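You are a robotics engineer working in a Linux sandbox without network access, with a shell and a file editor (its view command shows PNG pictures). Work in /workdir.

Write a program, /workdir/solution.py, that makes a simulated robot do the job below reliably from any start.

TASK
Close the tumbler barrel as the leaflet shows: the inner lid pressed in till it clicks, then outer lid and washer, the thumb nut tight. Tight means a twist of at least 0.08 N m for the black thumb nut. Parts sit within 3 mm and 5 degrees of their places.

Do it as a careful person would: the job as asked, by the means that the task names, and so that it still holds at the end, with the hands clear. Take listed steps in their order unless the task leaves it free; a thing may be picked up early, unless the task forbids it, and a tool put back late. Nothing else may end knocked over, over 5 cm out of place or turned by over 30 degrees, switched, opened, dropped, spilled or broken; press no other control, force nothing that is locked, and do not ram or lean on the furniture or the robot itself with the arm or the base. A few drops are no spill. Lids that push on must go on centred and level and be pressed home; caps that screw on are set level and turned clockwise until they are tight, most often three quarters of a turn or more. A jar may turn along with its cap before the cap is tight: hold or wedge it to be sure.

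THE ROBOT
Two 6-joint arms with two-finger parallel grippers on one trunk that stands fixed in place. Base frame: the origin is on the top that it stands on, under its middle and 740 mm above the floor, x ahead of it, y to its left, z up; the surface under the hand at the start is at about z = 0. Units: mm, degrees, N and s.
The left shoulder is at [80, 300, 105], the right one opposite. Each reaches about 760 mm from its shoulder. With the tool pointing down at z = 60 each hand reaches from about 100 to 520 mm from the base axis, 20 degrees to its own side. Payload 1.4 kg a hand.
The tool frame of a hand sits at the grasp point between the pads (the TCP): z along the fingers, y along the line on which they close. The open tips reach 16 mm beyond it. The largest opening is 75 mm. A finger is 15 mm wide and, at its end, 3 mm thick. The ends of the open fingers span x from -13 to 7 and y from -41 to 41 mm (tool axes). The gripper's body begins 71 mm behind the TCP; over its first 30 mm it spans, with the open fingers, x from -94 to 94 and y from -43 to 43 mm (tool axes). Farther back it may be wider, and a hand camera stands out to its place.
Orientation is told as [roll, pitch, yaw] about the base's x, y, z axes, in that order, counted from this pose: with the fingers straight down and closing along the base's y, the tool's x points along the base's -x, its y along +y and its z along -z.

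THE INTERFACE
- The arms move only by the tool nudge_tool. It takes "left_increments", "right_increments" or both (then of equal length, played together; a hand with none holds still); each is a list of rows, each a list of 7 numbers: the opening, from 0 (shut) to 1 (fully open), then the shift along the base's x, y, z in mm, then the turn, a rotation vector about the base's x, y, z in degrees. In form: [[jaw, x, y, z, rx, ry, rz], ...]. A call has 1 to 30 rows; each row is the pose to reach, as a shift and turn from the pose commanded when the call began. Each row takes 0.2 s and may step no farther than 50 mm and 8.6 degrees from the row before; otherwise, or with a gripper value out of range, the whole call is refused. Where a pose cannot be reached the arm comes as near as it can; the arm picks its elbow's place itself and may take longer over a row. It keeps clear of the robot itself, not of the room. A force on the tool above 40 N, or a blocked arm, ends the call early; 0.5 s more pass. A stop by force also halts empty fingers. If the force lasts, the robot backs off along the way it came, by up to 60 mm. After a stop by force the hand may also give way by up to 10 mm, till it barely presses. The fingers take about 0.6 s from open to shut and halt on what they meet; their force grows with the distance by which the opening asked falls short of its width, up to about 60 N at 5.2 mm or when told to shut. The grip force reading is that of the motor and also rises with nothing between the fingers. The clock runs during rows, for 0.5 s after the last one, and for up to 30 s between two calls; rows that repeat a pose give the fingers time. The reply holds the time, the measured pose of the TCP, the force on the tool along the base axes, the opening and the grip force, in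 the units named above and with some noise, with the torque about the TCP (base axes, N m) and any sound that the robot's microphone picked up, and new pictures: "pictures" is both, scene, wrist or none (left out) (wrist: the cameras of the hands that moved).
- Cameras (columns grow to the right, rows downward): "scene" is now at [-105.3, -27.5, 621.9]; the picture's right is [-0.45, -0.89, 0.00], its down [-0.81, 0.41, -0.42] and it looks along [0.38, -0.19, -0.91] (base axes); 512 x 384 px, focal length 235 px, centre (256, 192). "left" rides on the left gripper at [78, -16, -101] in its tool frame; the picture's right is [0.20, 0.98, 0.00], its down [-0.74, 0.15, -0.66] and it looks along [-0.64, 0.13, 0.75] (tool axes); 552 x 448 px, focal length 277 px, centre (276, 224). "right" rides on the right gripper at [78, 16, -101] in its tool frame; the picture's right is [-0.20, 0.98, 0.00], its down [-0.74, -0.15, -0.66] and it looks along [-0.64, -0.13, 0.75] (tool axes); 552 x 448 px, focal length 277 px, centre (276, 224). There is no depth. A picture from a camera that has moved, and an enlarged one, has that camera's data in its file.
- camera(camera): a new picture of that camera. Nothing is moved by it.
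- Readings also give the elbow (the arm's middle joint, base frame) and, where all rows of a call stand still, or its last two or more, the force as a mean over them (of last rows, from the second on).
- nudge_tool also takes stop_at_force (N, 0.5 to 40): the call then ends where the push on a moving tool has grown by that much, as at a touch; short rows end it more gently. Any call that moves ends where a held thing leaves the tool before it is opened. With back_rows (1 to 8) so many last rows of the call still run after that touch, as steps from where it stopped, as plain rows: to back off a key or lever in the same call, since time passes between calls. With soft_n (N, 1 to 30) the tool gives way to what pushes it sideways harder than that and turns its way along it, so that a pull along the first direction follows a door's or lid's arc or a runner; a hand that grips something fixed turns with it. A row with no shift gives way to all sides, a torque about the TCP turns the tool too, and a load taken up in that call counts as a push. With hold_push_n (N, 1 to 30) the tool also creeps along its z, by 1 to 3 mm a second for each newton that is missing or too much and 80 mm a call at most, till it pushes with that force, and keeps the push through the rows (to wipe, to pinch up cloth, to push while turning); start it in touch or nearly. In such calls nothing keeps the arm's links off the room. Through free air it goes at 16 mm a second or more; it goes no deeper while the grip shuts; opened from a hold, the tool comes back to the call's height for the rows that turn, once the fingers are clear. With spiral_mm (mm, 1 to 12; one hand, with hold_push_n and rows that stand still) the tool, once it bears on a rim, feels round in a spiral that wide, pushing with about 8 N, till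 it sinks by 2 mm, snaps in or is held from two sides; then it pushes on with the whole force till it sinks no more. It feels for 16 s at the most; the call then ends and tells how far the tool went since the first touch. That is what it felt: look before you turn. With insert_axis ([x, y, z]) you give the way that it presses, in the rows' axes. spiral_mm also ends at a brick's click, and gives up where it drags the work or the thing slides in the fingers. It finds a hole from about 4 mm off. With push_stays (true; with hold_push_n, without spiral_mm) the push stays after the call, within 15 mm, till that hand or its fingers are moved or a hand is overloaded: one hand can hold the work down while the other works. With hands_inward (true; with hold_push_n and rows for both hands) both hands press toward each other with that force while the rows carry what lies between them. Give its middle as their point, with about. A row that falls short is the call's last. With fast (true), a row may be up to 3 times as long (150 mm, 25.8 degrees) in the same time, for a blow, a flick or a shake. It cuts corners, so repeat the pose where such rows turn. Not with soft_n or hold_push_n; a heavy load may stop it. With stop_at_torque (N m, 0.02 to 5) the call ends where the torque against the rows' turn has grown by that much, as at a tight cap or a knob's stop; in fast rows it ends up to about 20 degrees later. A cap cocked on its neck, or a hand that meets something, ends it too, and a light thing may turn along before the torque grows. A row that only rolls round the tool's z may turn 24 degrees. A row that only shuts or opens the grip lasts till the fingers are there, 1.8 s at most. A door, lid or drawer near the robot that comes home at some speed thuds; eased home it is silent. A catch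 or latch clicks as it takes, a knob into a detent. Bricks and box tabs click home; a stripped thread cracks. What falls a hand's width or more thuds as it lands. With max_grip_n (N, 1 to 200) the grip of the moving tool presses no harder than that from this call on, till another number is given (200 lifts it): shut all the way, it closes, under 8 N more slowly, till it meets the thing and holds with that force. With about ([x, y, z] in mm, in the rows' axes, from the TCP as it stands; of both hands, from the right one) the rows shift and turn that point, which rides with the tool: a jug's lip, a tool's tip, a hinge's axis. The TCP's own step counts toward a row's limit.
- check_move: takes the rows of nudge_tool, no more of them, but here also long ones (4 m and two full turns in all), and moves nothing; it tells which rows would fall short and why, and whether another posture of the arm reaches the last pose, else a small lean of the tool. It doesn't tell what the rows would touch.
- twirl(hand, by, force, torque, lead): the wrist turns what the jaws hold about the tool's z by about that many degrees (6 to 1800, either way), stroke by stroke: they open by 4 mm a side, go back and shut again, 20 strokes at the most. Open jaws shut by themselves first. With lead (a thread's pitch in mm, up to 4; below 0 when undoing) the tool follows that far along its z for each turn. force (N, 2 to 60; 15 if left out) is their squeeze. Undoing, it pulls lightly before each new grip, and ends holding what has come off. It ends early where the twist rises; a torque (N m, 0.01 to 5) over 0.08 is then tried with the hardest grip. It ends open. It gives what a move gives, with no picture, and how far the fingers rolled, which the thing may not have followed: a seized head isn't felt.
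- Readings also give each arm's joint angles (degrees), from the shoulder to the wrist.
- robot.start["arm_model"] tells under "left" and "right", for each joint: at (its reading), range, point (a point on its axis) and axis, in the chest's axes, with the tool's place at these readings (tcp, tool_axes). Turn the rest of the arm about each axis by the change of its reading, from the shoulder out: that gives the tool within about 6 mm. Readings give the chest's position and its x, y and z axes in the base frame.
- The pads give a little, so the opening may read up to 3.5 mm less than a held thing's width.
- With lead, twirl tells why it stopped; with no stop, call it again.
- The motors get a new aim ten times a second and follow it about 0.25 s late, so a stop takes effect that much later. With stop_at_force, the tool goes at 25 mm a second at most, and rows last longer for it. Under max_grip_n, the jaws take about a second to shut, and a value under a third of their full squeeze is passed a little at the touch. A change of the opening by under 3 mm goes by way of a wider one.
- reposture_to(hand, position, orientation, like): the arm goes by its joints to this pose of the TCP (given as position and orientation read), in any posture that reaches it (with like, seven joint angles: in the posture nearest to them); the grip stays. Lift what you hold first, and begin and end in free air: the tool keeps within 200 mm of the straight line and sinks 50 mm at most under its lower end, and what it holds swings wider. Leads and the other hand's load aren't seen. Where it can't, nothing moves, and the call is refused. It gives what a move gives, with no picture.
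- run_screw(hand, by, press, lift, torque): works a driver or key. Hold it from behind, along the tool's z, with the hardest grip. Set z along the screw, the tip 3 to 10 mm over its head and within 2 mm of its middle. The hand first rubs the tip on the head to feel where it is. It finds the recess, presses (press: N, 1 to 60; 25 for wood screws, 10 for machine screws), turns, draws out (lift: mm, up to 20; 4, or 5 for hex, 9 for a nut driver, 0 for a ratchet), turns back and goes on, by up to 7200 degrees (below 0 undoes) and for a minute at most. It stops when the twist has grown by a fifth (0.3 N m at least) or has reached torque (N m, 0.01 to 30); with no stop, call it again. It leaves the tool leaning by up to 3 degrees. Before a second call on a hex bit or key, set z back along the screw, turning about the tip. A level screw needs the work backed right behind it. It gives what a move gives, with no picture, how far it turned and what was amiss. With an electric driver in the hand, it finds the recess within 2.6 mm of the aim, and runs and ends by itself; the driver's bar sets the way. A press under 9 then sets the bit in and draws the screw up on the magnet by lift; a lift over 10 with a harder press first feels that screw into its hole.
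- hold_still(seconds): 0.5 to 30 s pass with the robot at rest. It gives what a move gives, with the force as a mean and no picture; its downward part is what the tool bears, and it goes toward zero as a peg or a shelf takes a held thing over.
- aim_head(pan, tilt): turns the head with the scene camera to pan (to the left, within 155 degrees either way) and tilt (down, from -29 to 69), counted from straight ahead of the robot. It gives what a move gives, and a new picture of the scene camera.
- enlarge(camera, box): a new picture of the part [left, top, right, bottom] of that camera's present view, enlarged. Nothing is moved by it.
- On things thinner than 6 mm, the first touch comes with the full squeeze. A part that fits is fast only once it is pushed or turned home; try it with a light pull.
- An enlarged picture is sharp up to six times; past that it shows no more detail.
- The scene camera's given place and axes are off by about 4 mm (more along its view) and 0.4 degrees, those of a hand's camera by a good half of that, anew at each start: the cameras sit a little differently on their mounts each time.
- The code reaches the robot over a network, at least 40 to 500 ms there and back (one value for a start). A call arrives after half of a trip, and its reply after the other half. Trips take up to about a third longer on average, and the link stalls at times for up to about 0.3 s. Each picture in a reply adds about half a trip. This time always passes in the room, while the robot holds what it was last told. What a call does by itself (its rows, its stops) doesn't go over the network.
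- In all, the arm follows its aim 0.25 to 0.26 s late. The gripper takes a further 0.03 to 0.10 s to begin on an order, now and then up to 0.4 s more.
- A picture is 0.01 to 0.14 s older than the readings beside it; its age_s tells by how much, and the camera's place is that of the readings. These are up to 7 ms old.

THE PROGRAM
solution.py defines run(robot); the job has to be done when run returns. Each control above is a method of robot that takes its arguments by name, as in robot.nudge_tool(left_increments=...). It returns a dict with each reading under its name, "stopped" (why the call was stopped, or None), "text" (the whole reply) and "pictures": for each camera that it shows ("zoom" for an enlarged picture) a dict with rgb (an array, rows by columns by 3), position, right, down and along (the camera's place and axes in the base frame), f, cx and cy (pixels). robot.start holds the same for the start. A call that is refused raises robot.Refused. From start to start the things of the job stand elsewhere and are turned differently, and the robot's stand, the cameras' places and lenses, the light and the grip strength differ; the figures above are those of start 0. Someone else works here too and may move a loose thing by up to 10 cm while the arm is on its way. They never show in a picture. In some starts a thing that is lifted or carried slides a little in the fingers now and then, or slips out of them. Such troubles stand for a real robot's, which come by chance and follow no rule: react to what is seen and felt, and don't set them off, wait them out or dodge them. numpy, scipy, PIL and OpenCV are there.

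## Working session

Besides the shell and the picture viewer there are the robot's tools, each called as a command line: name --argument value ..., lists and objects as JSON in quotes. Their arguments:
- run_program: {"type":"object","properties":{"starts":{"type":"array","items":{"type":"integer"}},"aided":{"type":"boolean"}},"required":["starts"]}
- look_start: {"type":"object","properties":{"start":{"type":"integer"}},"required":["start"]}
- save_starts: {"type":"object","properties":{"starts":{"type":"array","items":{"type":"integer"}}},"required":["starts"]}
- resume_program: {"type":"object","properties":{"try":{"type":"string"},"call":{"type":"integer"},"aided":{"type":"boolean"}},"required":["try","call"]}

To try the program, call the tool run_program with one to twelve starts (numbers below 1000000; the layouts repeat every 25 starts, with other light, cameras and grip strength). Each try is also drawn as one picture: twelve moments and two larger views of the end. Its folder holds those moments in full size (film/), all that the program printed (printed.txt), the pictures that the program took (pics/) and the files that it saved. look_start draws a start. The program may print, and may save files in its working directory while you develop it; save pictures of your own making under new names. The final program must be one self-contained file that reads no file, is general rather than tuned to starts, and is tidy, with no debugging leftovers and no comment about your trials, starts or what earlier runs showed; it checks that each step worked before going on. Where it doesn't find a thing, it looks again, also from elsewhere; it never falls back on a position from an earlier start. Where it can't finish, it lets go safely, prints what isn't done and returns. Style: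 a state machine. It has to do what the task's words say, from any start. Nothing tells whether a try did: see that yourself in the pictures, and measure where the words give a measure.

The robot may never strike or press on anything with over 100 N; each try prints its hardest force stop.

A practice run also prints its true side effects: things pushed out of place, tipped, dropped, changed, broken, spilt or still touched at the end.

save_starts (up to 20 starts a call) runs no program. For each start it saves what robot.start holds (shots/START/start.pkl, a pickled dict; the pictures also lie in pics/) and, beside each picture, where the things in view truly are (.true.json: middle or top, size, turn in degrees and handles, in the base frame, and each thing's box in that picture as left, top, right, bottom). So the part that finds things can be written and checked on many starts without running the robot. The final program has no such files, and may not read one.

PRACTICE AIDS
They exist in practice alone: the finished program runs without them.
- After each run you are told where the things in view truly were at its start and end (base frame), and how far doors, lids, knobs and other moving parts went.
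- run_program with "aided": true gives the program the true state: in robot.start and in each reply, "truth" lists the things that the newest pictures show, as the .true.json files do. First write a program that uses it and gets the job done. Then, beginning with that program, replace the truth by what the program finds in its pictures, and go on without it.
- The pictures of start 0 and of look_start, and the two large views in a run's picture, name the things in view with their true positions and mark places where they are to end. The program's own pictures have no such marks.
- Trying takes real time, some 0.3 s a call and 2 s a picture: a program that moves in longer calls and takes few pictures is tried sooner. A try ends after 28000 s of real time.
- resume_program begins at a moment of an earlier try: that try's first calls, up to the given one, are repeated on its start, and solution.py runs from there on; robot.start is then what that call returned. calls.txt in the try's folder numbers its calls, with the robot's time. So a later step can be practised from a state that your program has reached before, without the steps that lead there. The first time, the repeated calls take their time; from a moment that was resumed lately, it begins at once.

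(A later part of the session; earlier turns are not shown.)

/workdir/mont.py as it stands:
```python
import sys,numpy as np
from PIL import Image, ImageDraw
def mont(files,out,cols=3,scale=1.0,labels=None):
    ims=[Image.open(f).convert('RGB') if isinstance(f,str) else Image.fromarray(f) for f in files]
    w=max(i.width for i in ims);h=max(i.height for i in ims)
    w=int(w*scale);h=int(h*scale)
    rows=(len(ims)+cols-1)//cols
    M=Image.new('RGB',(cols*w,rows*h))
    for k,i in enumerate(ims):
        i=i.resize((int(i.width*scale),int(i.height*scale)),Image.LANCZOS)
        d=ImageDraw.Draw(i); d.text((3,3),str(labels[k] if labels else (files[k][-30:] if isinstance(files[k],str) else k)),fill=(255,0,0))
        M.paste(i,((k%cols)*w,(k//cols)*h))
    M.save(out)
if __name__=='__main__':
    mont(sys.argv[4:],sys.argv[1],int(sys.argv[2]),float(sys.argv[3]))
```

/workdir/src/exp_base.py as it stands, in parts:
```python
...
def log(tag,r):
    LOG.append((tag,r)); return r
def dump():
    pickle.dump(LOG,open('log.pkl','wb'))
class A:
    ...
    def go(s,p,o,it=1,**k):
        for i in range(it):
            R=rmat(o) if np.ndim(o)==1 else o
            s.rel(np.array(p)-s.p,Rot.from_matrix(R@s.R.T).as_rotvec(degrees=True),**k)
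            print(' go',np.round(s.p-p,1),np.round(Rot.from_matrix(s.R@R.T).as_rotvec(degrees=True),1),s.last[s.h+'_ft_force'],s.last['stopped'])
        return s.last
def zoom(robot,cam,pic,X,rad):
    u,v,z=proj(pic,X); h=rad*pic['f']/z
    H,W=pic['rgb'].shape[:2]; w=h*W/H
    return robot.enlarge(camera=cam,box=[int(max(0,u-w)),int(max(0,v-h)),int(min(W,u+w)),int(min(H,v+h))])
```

```bash
cd /workdir; d=$(ls -d runs/* | tail -1); ls $d $d/pics; cat $d/printed.txt; python3 mont.py v/a.png 3 1 $d/pics/00[1-9]*.png $d/pics/0[1-9]*.png
```

```text
runs/004_start3:
calls.txt
film
film.png
log.pkl
pics
printed.txt
solution.py

runs/004_start3/pics:
000_left.json
000_left.png
000_right.json
000_right.png
000_scene.json
000_scene.png
004_zoom.json
004_zoom.png
009_zoom.json
009_zoom.png
010_right.json
010_right.png
015_zoom.json
015_zoom.png
019_zoom.json
019_zoom.png
022_zoom.json
022_zoom.png
023_right.json
023_right.png
 go [ 0.3 -0.4 -0.8] [ 0.3  0.2 -0. ] [5.3, -0.5, 3.6] None
 go [-0.2 -0.3 -0.7] [ 0.2  0.4 -0. ] [0.2, -1.5, 0.0] None
 go [-0.3  0.3 -0.1] [-0.4  0.1  0.1] [1.0, -0.8, -0.1] None
t: 3.5
left_position: [309.3, 295.9, 113.1]
left_orientation: [-0.5, -0.2, -0.1]
left_ft_force: [-0.7, -0.4, -1.1]
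left_ft_torque: [0.01, -0.02, -0.01]
left_grip_width: 75.0
left_gripper_force: 0.1
left_joint angles: [0.5, 4.5, 0.0, 102.6, 72.7, 89.5, 0.4]
left_elbow: [101.0, 300.1, 368.0]
right_position: [259.7, -259.7, 149.9]
right_orientation: [-0.4, 0.1, 0.1]
right_ft_force: [1.0, -0.8, -0.1]
right_ft_torque: [0.02, -0.02, -0.02]
right_grip_width: 75.0
right_gripper_force: 0.0
right_joint angles: [9.7, -5.2, 0.0, 103.9, 81.4, 90.4, 9.6]
right_elbow: [55.9, -301.0, 367.8]
right joints allow a turn about the tool's z of: [110.0, -140.0]
chest position: [-0.1, -0.0, 105.0]
chest axes: [[1.0, 0.0, 0.0], [0.0, 1.0, 0.0], [0.0, 0.0, 1.0]]
head pan, tilt: [-24.1, 55.4]
dict_keys(['stopped', 'text', 't', 'left_position', 'left_orientation', 'left_ft_force', 'left_ft_torque', 'left_grip_width', 'left_gripper_force', 'left_joint angles', 'left_elbow', 'right_position', 'right_orientation', 'right_ft_force', 'right_ft_torque', 'right_grip_width', 'right_gripper_force', 'right_joint angles', 'right_elbow', "right joints allow a turn about the tool's z of", 'chest position', 'chest axes', 'head pan, tilt', 'pictures'])
 go [-1.3 -1.1  2.7] [ 0.4 -0.4 -0.3] [-3.3, -2.4, -2.6] None
 go [ 1.   0.2 -0.5] [ 0.   0.  -0.3] [-4.0, -3.9, -3.0] None
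 go [-0.1 -0.1 -0.3] [-0.1  0.1 -0.2] [-2.9, -2.6, -4.1] None
 go [ 2.4  2.6 -0.4] [ 0.2 -0.2  0.3] [0.8, 2.1, 1.6] None
 go [-0.2  0.3  0.5] [ 0.1 -0.2  0.4] [1.8, 1.6, 0.6] None
 go [-0.1  0.   0.2] [ 0.1 -0.2 -0. ] [-0.6, 0.2, 0.1] None
 go [ 0.  -0.4 -0.8] [-0.3  0.1 -0.4] [0.3, 0.5, 0.6] None
 go [ 0.2 -0.5 -0.5] [ 0.   0.1 -0.2] [2.2, 4.5, 3.2] None
 go [-1.2 -0.4 -0.2] [-0.1  0.1  0.3] [0.5, 0.3, -1.0] None
t: 17.0
left_position: [309.3, 296.0, 113.1]
left_orientation: [-0.5, -0.2, -0.1]
left_ft_force: [-0.1, -0.8, 0.0]
left_mean force: [-0.01, 0.07, -0.11]
left_ft_torque: [-0.03, -0.02, 0.03]
left_grip_width: 75.0
left_gripper_force: 0.0
left_joint angles: [0.5, 4.5, 0.0, 102.6, 72.7, 89.5, 0.4]
left_elbow: [101.0, 300.1, 368.0]
right_position: [198.9, -150.3, 139.8]
right_orientation: [0.2, 0.0, 135.4]
right_ft_force: [0.3, -1.3, -1.2]
right_mean force: [-0.32, -0.95, -1.19]
right_ft_torque: [0.04, 0.01, 0.02]
right_grip_width: 0.0
right_gripper_force: 33.2
right_joint angles: [59.2, -13.3, 0.0, 112.9, 80.6, 90.0, -76.3]
right_elbow: [39.0, -335.0, 362.1]
right joints allow a turn about the tool's z of: [210.0, -40.0]
chest position: [-0.1, -0.0, 105.0]
chest axes: [[1.0, 0.0, 0.0], [0.0, 1.0, 0.0], [0.0, 0.0, 1.0]]
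head pan, tilt: [-24.1, 55.4]
right hand would fall short: row 1 (row 1: joint 4 at its end (1 is at the shoulder); short by 68.0 mm and 0.0 degrees; no clear posture reaches the last pose from here; it does with the tool turned by [21.0, -21.0, 0.0] degrees about the base axes)
{'stopped': None, 'text': "right hand would fall short: row 1 (row 1: the arm would meet the robot's body; short by 31.0 mm and 0.0 degrees; another posture of the arm reaches the last pose)", 'right hand would fall short': "row 1 (row 1: the arm would meet the robot's body; short by 31.0 mm and 0.0 degrees; another posture of the arm reaches the last pose)", 'pictures': {}}
0 1 [ 199.6 -150.9  139.8] [0.2, 0.0, 135.4] [-0.1, -1.0, -0.3] [58.9, -13.3, 0.0, 112.9, 80.6, 90.0, -76.5] 18.4
0 1 [ 202.2 -150.6  140.5] [0.1, 0.0, 135.3] [-1.7, -1.2, -0.8] [58.4, -13.0, 0.0, 112.5, 80.5, 90.0, -76.9] 19.2
0 1 [ 203.3 -151.   139.7] [0.3, 0.1, 135.3] [-1.3, -1.5, -1.2] [58.1, -12.8, 0.0, 112.6, 80.5, 90.0, -77.3] 20.0
0 1 [ 205.8 -150.5  140.1] [0.2, 0.0, 135.4] [-0.6, -0.7, -1.4] [57.6, -12.5, 0.0, 112.2, 80.5, 90.0, -77.8] 20.8
0 1 [ 207.5 -151.4  140.3] [0.4, 0.1, 135.4] [-4.5, -3.6, -5.2] [57.1, -12.3, 0.0, 112.1, 80.6, 90.0, -78.3] 21.6
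0 1 [ 209.4 -150.5  140.5] [0.3, 0.1, 135.4] [-0.8, -1.3, -0.4] [56.8, -12.0, 0.0, 111.8, 80.5, 90.0, -78.6] 22.5
0 1 [ 211.1 -151.3  139.7] [0.4, 0.1, 135.3] [-1.0, -0.2, -1.7] [56.3, -11.9, 0.0, 111.8, 80.4, 90.0, -79.0] 23.3
0 1 [ 212.9 -151.6  140. ] [0.4, 0.1, 135.3] [-1.6, -1.3, -1.5] [55.9, -11.7, 0.0, 111.6, 80.4, 90.0, -79.4] 24.1
0 -1 [ 211.9 -150.5  140.3] [0.3, 0.1, 135.5] [2.3, 1.5, 2.2] [56.2, -11.7, 0.0, 111.6, 80.4, 90.0, -79.3] 24.9
0 -1 [ 211.5 -150.7  140.3] [0.4, 0.1, 135.5] [0.2, 0.8, 0.7] [56.3, -11.7, 0.0, 111.6, 80.5, 90.0, -79.2] 25.7
0 -1 [ 209.7 -150.5  140.4] [0.3, 0.1, 135.5] [1.5, 2.0, 1.0] [56.7, -11.9, 0.0, 111.7, 80.5, 90.0, -78.7] 26.6
0 -1 [ 207.8 -149.1  140.5] [0.3, 0.1, 135.5] [1.5, 1.3, 0.4] [57.3, -11.9, 0.0, 111.7, 80.5, 90.0, -78.2] 27.4
0 -1 [ 205.8 -149.7  140.7] [0.2, 0.0, 135.6] [1.4, 2.0, 0.3] [57.7, -12.3, 0.0, 112.0, 80.5, 90.0, -77.8] 28.2
0 -1 [ 203.6 -149.8  140.6] [0.2, 0.0, 135.4] [1.8, 2.8, 0.3] [58.2, -12.6, 0.0, 112.3, 80.6, 90.0, -77.3] 29.0
0 -1 [ 202.2 -148.7  140.8] [0.1, 0.0, 135.5] [1.7, 2.3, 0.8] [58.6, -12.7, 0.0, 112.2, 80.6, 90.0, -76.8] 29.8
0 -1 [ 200.5 -149.3  141.4] [0.0, 0.0, 135.5] [0.7, 0.9, 0.1] [59.0, -13.1, 0.0, 112.4, 80.7, 90.0, -76.5] 30.6
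0 -1 [ 197.8 -149.6  140.9] [0.1, 0.0, 135.5] [3.0, 2.3, 2.2] [59.6, -13.3, 0.0, 112.7, 80.7, 90.0, -75.9] 31.4
0 -1 [ 196.7 -148.8  141. ] [0.1, 0.0, 135.5] [1.5, 1.2, 0.9] [59.9, -13.3, 0.0, 112.7, 80.8, 90.0, -75.6] 32.3
1 1 [ 195.5 -148.   140.9] [0.1, 0.0, 135.5] [1.6, -0.1, 0.2] [60.3, -13.3, 0.0, 112.7, 80.7, 90.0, -75.2] 33.1
1 1 [ 194.8 -147.4  140.9] [0.1, 0.0, 135.5] [0.7, -0.3, 0.5] [60.6, -13.3, 0.0, 112.7, 80.7, 90.0, -74.9] 33.9
1 1 [ 193.6 -145.8  140. ] [0.3, 0.0, 135.5] [-0.7, -1.5, -1.6] [61.0, -12.9, 0.0, 112.5, 80.7, 90.0, -74.5] 34.8
1 1 [ 193.4 -144.4  139.7] [0.5, 0.1, 135.5] [-1.7, -3.1, -2.5] [61.3, -12.5, 0.0, 112.3, 80.6, 89.9, -74.2] 35.5
1 1 [ 193.6 -142.4  139.2] [0.5, 0.1, 135.6] [0.1, -2.3, -1.2] [61.5, -12.0, 0.0, 112.1, 80.5, 89.9, -74.0] 36.4
1 1 [ 194.2 -140.2  140.3] [0.4, 0.1, 135.5] [-0.5, -3.1, -2.3] [61.6, -11.6, 0.0, 111.5, 80.5, 89.9, -73.9] 37.2
1 1 [ 194.2 -139.   139.6] [0.6, 0.1, 135.5] [-2.4, -2.9, -3.2] [61.8, -11.3, 0.0, 111.4, 80.4, 89.9, -73.7] 38.0
1 1 [ 193.8 -136.9  140. ] [0.5, 0.1, 135.5] [-0.1, -1.2, -1.7] [62.1, -11.0, 0.0, 111.1, 80.4, 89.9, -73.4] 38.8
1 -1 [ 193.8 -137.2  140.1] [0.5, 0.1, 135.5] [-0.3, -0.5, -0.5] [62.0, -11.0, 0.0, 111.1, 80.5, 89.9, -73.5] 39.6
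1 -1 [ 194.5 -138.   140.3] [0.5, 0.1, 135.4] [-0.5, 1.3, 0.7] [61.8, -11.2, 0.0, 111.2, 80.5, 89.9, -73.6] 40.4
1 -1 [ 194.1 -139.7  140.5] [0.4, 0.1, 135.4] [0.6, 2.2, 0.9] [61.7, -11.5, 0.0, 111.5, 80.5, 89.9, -73.7] 41.2
1 -1 [ 194.1 -141.4  140.2] [0.4, 0.1, 135.4] [-0.1, 2.3, 0.9] [61.5, -11.9, 0.0, 111.8, 80.5, 89.9, -73.9] 42.0
1 -1 [ 194.8 -143.5  140.2] [0.3, 0.0, 135.4] [-0.3, 2.9, 0.8] [61.1, -12.2, 0.0, 112.0, 80.6, 90.0, -74.3] 42.8
1 -1 [ 194.8 -145.8  140.5] [0.3, 0.0, 135.4] [0.0, 2.8, -0.9] [60.8, -12.7, 0.0, 112.3, 80.7, 90.0, -74.6] 43.6
1 -1 [ 195.1 -146.9  140.7] [0.1, 0.0, 135.3] [0.0, 1.4, 1.1] [60.6, -13.1, 0.0, 112.6, 80.6, 90.0, -74.7] 44.5
1 -1 [ 195.1 -149.4  140.8] [0.1, 0.0, 135.3] [-0.3, 2.6, 1.5] [60.2, -13.6, 0.0, 112.9, 80.8, 90.0, -75.1] 45.3
1 -1 [ 194.5 -151.2  140.9] [0.1, 0.0, 135.3] [1.2, 1.7, 0.7] [60.0, -14.0, 0.0, 113.2, 80.8, 90.0, -75.3] 46.1
1 -1 [ 195.1 -152.1  140.9] [0.0, 0.0, 135.3] [1.1, 1.0, 1.3] [59.8, -14.2, 0.0, 113.4, 80.8, 90.0, -75.5] 46.9
2 1 [ 194.8 -154.2  140.9] [0.5, 0.1, 135.4] [-0.1, -0.3, -1.8] [59.7, -14.1, 0.0, 113.3, 81.3, 90.0, -75.7] 47.7
2 1 [ 194.6 -153.7  143.2] [0.4, 0.1, 135.4] [-1.0, -0.1, -2.2] [59.7, -14.1, 0.0, 112.8, 81.8, 90.0, -75.7] 48.5
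2 1 [ 194.2 -154.1  145.1] [0.5, 0.1, 135.5] [0.4, -0.4, -1.4] [59.8, -14.2, 0.0, 112.4, 82.3, 90.0, -75.7] 49.3
2 1 [ 194.4 -154.1  147.5] [0.4, 0.1, 135.5] [-0.4, 0.5, -0.2] [59.8, -14.1, 0.0, 111.8, 82.7, 90.0, -75.7] 50.1
2 1 [ 193.9 -154.5  148.5] [0.5, 0.1, 135.5] [0.9, -0.3, -0.5] [59.8, -14.2, 0.0, 111.6, 83.1, 90.0, -75.7] 51.0
2 1 [ 193.9 -154.4  150.6] [0.4, 0.1, 135.5] [0.2, 0.0, -1.7] [59.8, -14.1, 0.0, 111.1, 83.5, 90.0, -75.7] 51.8
2 1 [ 194.3 -154.   153.1] [0.3, 0.0, 135.5] [-0.6, -0.5, -0.9] [59.8, -14.1, 0.0, 110.5, 83.9, 90.0, -75.7] 52.6
2 1 [ 194.2 -154.6  155.4] [0.3, 0.1, 135.5] [0.3, -0.2, -0.9] [59.7, -14.1, 0.0, 110.0, 84.4, 90.0, -75.8] 53.4
2 -1 [ 194.2 -154.1  155.3] [0.3, 0.0, 135.5] [-1.4, -1.0, -0.4] [59.8, -14.1, 0.0, 110.0, 84.3, 90.0, -75.8] 54.2
2 -1 [ 194.3 -154.3  154.2] [0.3, 0.0, 135.5] [1.1, 1.3, 1.0] [59.8, -14.1, 0.0, 110.3, 84.1, 90.0, -75.7] 55.0
2 -1 [ 193.8 -154.5  151.6] [0.4, 0.1, 135.6] [1.4, 1.7, 1.5] [59.8, -14.2, 0.0, 110.9, 83.7, 90.0, -75.8] 55.9
2 -1 [ 194.3 -155.   149.5] [0.5, 0.1, 135.5] [0.1, 0.0, 1.0] [59.6, -14.2, 0.0, 111.4, 83.3, 90.0, -75.8] 56.7
2 -1 [ 194.3 -154.7  147.2] [0.4, 0.1, 135.5] [0.2, 0.9, 1.7] [59.7, -14.2, 0.0, 112.0, 82.7, 90.0, -75.8] 57.5
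2 -1 [ 194.8 -155.   145.7] [0.4, 0.1, 135.4] [1.5, 5.3, 4.0] [59.6, -14.3, 0.0, 112.3, 82.3, 90.0, -75.8] 58.3
2 -1 [ 194.  -154.5  143.8] [0.5, 0.1, 135.5] [0.6, 1.0, 1.6] [59.8, -14.3, 0.0, 112.8, 82.0, 90.0, -75.8] 59.1
2 -1 [ 194.1 -154.9  140.5] [0.6, 0.1, 135.5] [0.6, 0.8, 1.4] [59.7, -14.3, 0.0, 113.5, 81.3, 90.0, -75.8] 60.0
2 -1 [ 193.8 -155.1  138.6] [0.6, 0.1, 135.6] [1.7, 2.0, 1.0] [59.8, -14.4, 0.0, 114.0, 81.0, 90.0, -75.8] 60.8
2 -1 [ 193.3 -155.4  136.8] [0.7, 0.1, 135.7] [-0.2, -1.4, -1.5] [59.9, -14.5, 0.0, 114.5, 80.6, 90.0, -75.8] 61.6
```

View /workdir/v/a.png

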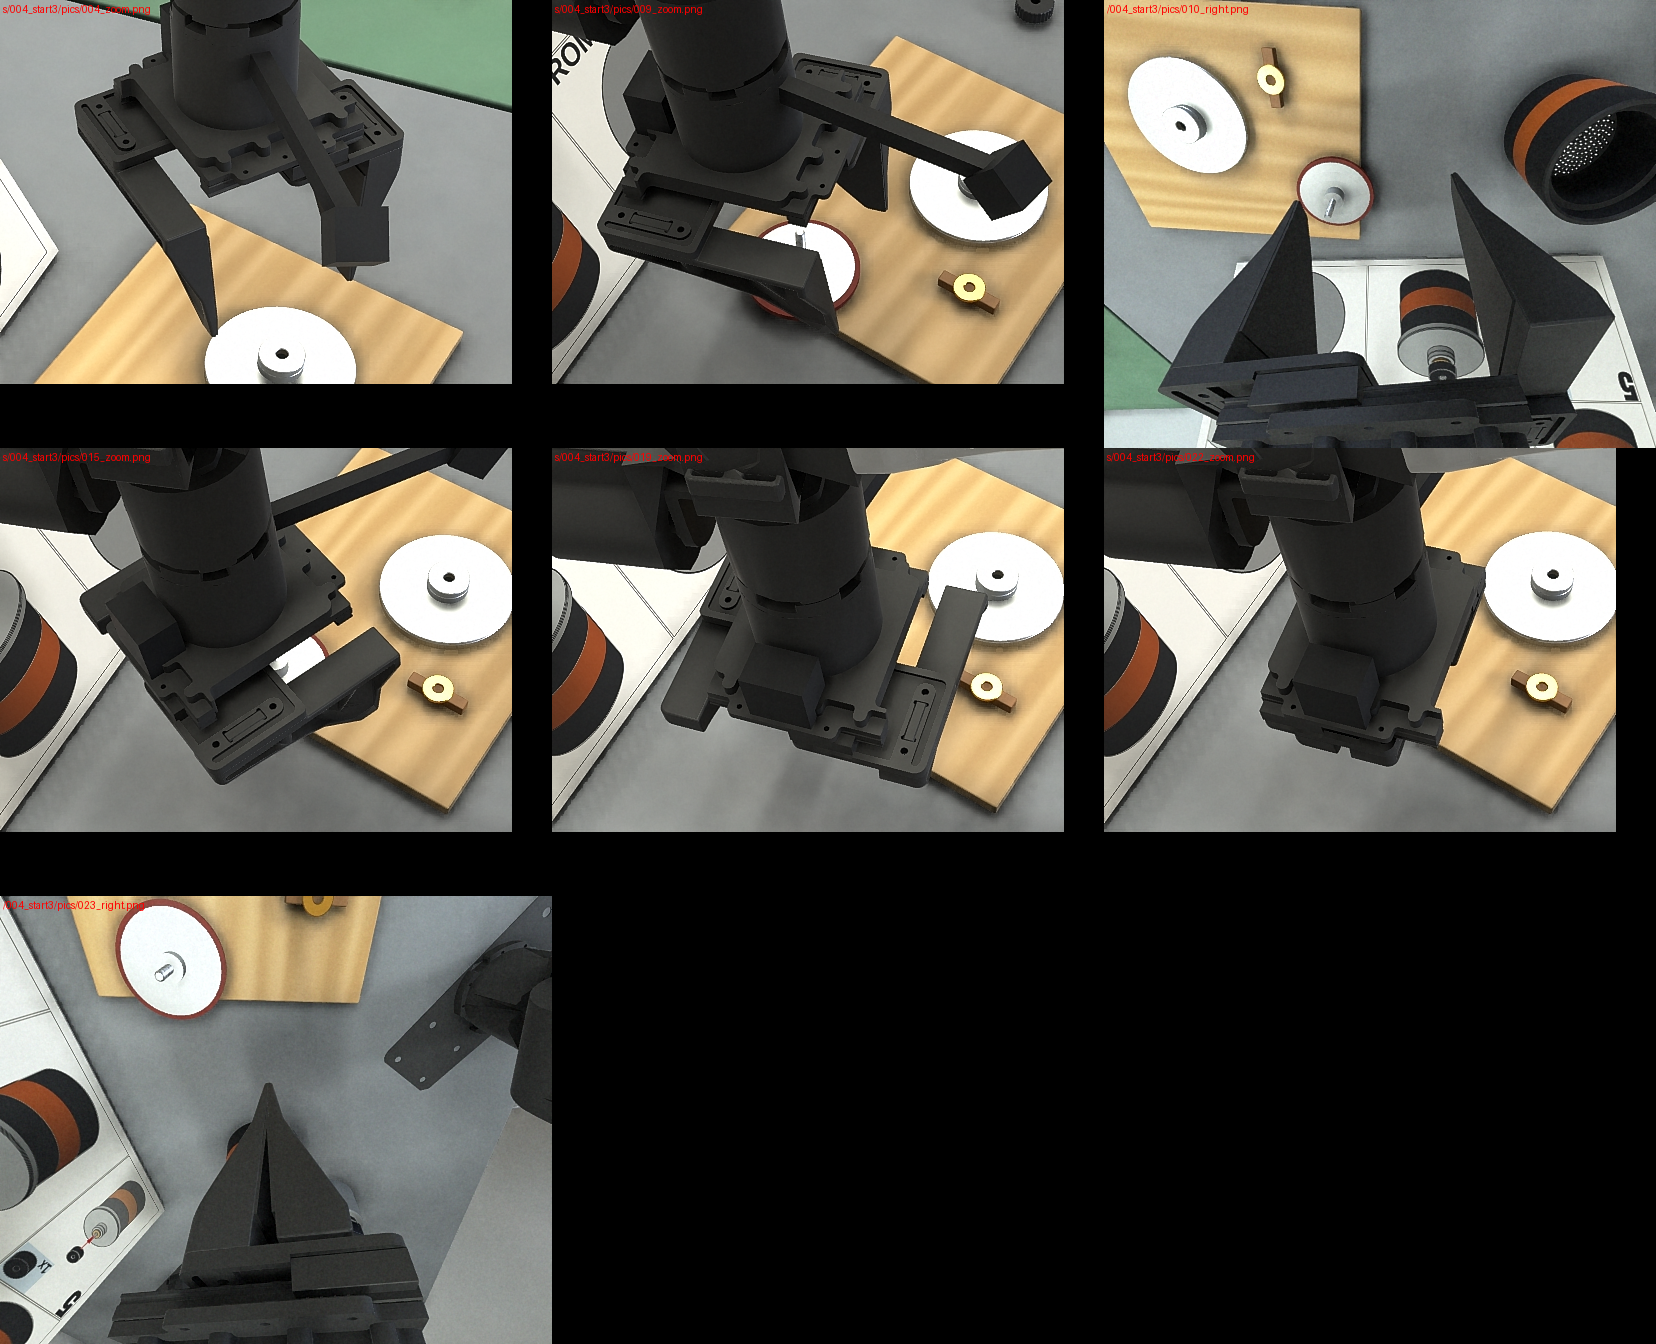

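```bash
cd /workdir; cat src/exp_base.py > solution.py; cat >> solution.py <<'E'
def run(robot):
    a=A(robot,'right'); sc=robot.start['pictures']['scene']
    obj={'O':([297,-297,9],19,46),'I':([284,-166,9],44,37),'W':([227,-254,17],2,10),'N':([432,-414,0],14,14),'B':([126,-47,0],80,42)}
    def view(n,dz,yaw,off=(0,0),tilt=(0,0)):
        c,h,r=obj[n]; c=np.array(c,float)
        a.go(c+[off[0],off[1],h+dz],[tilt[0],tilt[1],yaw],it=2)
        p=log(n,robot.camera(camera='right'))['pictures']['right']
        log(n+'z',zoom(robot,'right',p,c+[0,0,h/2],max(r,h/2)*1.1+12))
    a.go([398,-296,120],[0,0,0])
    view('N',45,0); view('N',70,-60)
    a.go([360,-330,110],[0,0,0])
    view('O',40,0); view('O',80,50,(-20,0)); view('O',60,-70)
    view('W',40,0); view('W',60,70)
    a.go([230,-250,120],[0,0,0])
    view('I',30,-30); view('I',60,-60)
    a.go([200,-200,150],[0,0,0])
    for yaw in [-45,0,45,90]:
        view('B',50,yaw,(15,-15))
    a.go([230,-280,160],[0,0,0])
    for n in obj:
        c,h,r=obj[n]
        log(n+'s',zoom(robot,'scene',sc,np.array(c)+[0,0,h/2],max(r,h/2)*1.1+12))
    dump()
E
```

```text
(no output)
```

run_program --starts '[3]'

```text
start 3: the program ran to its end; ended at 57 s after 62 calls; force stops 0; side effects: none; picture: runs/005_start3/film.png
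truly, at the start (base frame, mm): tumbler barrel middle [126.0, -47.0, 40.0], turned -113.0 degrees; outer lid middle [297.0, -297.0, 19.0], turned -64.0 degrees; brass washer middle [227.0, -254.0, 18.0], turned 123.0 degrees; inner lid middle [284.0, -166.0, 31.0], turned 135.0 degrees; black thumb nut middle [432.0, -414.0, 7.0], turned -79.0 degrees; lid board middle [300.0, -266.0, 9.0], turned -57.0 degrees; tumbler barrel leaflet middle [386.0, 11.0, 133.0], turned -51.0 degrees; purple display cloth middle [769.0, -435.0, 16.0], its own corners [[742.0, -444.0, 1.0], [823.0, -519.0, 1.0], [773.0, -512.0, 3.0], [800.0, -359.0, 1.0]], 31% lying open; yellow dusting cloth middle [654.0, -635.0, 21.0], its own corners [[682.0, -577.0, 1.0], [717.0, -674.0, 1.0], [644.0, -680.0, 1.0], [579.0, -561.0, 1.0]], 22% lying open
truly, at the end (base frame, mm): tumbler barrel middle [126.0, -47.0, 40.0], turned -113.0 degrees; outer lid middle [297.0, -297.0, 19.0], turned -64.0 degrees; brass washer middle [227.0, -254.0, 18.0], turned 123.0 degrees; inner lid middle [284.0, -166.0, 31.0], turned 135.0 degrees; black thumb nut middle [432.0, -414.0, 7.0], turned -79.0 degrees; lid board middle [300.0, -266.0, 9.0], turned -57.0 degrees; tumbler barrel leaflet middle [386.0, 11.0, 133.0], turned -51.0 degrees
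 go [-0.2  0.1 -1.8] [0.1 0.5 0.1] [9.3, -0.3, 3.6] None
 go [-1.6  0.2  3. ] [-0.2 -0.2 -0. ] [-7.6, 2.9, -2.8] None
 go [-0.2  0.3  0.5] [-0.2 -0.1 -0. ] [-2.9, 0.5, -1.6] None
 go [ 2.8 -0.3 -3.9] [ 0.1 -0.2  0.3] [-4.9, 3.4, -2.0] None
 go [ 0.2 -0.7 -0.4] [0. 0. 0.] [3.7, -1.0, 1.3] None
 go [-1.4 -0.2  2.5] [ 0.2 -0.  -0.6] [7.2, -0.4, 2.9] None
 go [ 0.5  0.8 -0.5] [-0.   0.2  0.2] [3.9, -0.8, 2.0] None
 go [ 0.9 -0.2 -0.3] [0.1 0.  0. ] [-0.8, 0.6, 0.1] None
 go [ 1.5 -1.3  0.7] [ 0.1 -0.5 -0.4] [1.2, -0.6, -0.2] None
 go [-0.7 -0.1 -0.3] [ 0.2 -0.1 -0.1] [1.8, -0.8, 1.0] None
 go [-3.   2.3  1. ] [0.3 0.4 0.9] [-5.1, 0.3, -3.0] None
 go [-0.2  0.8  0.5] [ 0.  -0.1  0.1] [2.2, 0.2, 0.0] None
 go [ 1.5 -1.5 -0.5] [ 0.4 -0.  -0.9] [-0.7, -1.9, -1.3] None
 go [ 0.5  0.  -0.3] [ 0.   0.  -0.1] [-1.4, -2.3, -2.1] None
 go [ 0.4  0.4 -0.2] [ 0.2 -0.4  0.3] [-1.1, -1.7, 1.4] None
 go [-0.7 -0.6 -0.3] [ 0.1 -0.   0.1] [-0.3, -0.7, -0.3] None
 go [-0.4 -0.4 -0.3] [0.1 0.3 0.4] [-4.0, 1.3, -4.9] None
 go [-1.7 -0.6  1.1] [ 0.2 -0.  -0.3] [-1.8, -1.5, -1.1] None
 go [-0.8  0.6  0.2] [ 0.1  0.  -0.2] [-5.1, -3.1, -3.2] None
 go [ 1.8  1.8 -3.6] [-0.3  0.4  0.7] [3.2, 1.8, -0.2] None
 go [ 1.7 -1.   1.3] [ 0.1 -0.2 -0.2] [1.8, 1.7, -0.5] None
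 go [0.7 0.7 1.3] [ 0.3 -0.4 -0.7] [0.8, 1.0, 1.2] None
 go [-2.  -3.4 -0.5] [-0.1  0.6  0.4] [-2.0, -4.1, -2.2] None
 go [-0.8 -0.1  0.3] [-0.1  0.2  0. ] [-0.1, -2.1, -1.0] None
 go [1.8 0.3 0.4] [ 0.3 -0.3 -0.1] [-3.0, -4.6, -3.4] None
 go [-1.   1.4  0.1] [ 0.  -0.1  0.1] [-1.7, -6.2, -3.1] None
 go [ 1.8 -0.5 -0.4] [ 0.2  0.1 -0.6] [-2.1, -3.8, -2.0] None
 go [-0.2  0.9  0.5] [-0.1  0.3  0.4] [-0.8, -2.4, -0.8] None
 go [-0.9  0.3 -0.9] [-0.5  0.2 -0.1] [0.0, -0.8, -0.3] None
 go [-0.3 -0.3 -0.2] [0.1 0.  0.1] [-0.4, 1.7, 1.5] None
 go [ 0.2 -0.9  0.6] [-0.5 -0.4  0.6] [0.4, 1.1, -1.8] None
```

```bash
cd /workdir; d=$(ls -d runs/* | tail -1); python3 mont.py v/a.png 4 0.85 $d/pics/*zoom.png
```

```text
(no output)
```

View /workdir/v/a.png

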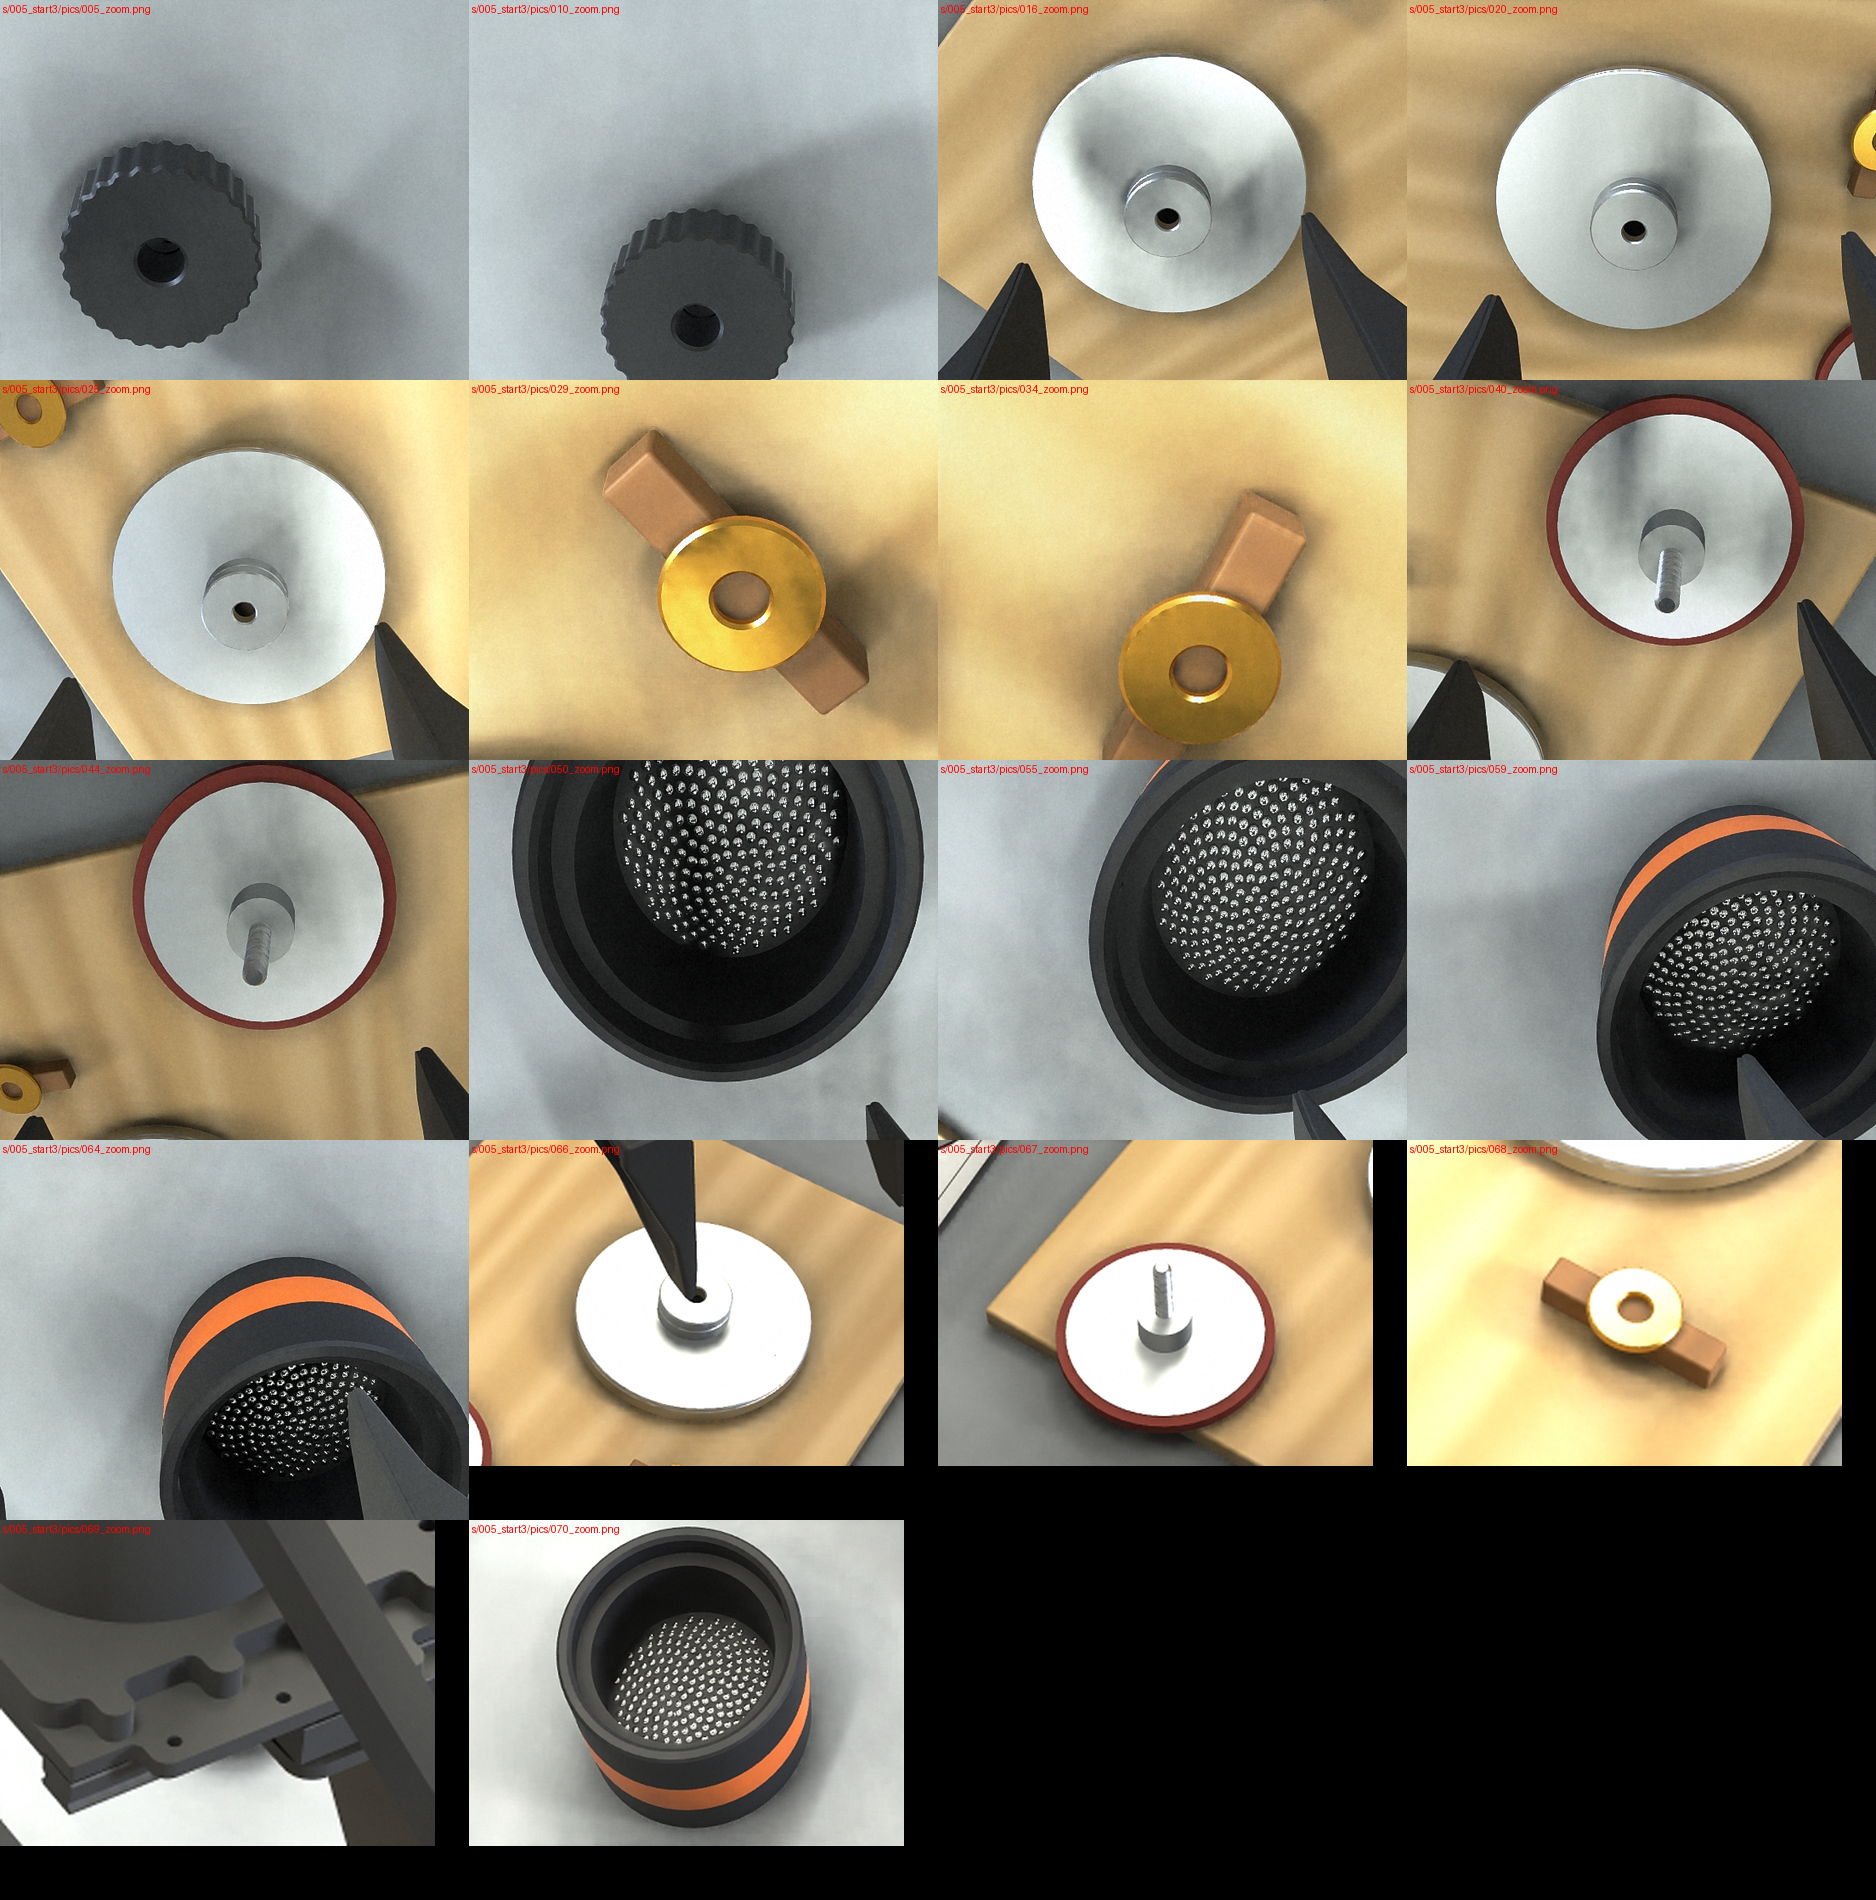

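```bash
cd /workdir; cat > t1.py <<'E'
import cv2,numpy as np
d='runs/005_start3/pics/'
def crop(f,x0,y0,x1,y1,g=1,s=700):
    im=cv2.imread(f)[y0:y1,x0:x1]; im=(255*(im/255.)**g).astype(np.uint8)
    k=s/max(im.shape[:2]); im=cv2.resize(im,None,fx=k,fy=k,interpolation=cv2.INTER_CUBIC)
    o=np.zeros((s,s,3),np.uint8); o[:im.shape[0],:im.shape[1]]=im[:s,:s]; return o
a=[crop(d+'070_zoom.png',60,0,444,384,0.55,600),crop('runs/003_start4/pics/002_zoom.png',120,70,410,350,1,600),crop(d+'067_zoom.png',120,90,410,370,1,600)]
cv2.imwrite('v/a.png',np.hstack(a))
E
python3 t1.py
```

```text
(no output)
```

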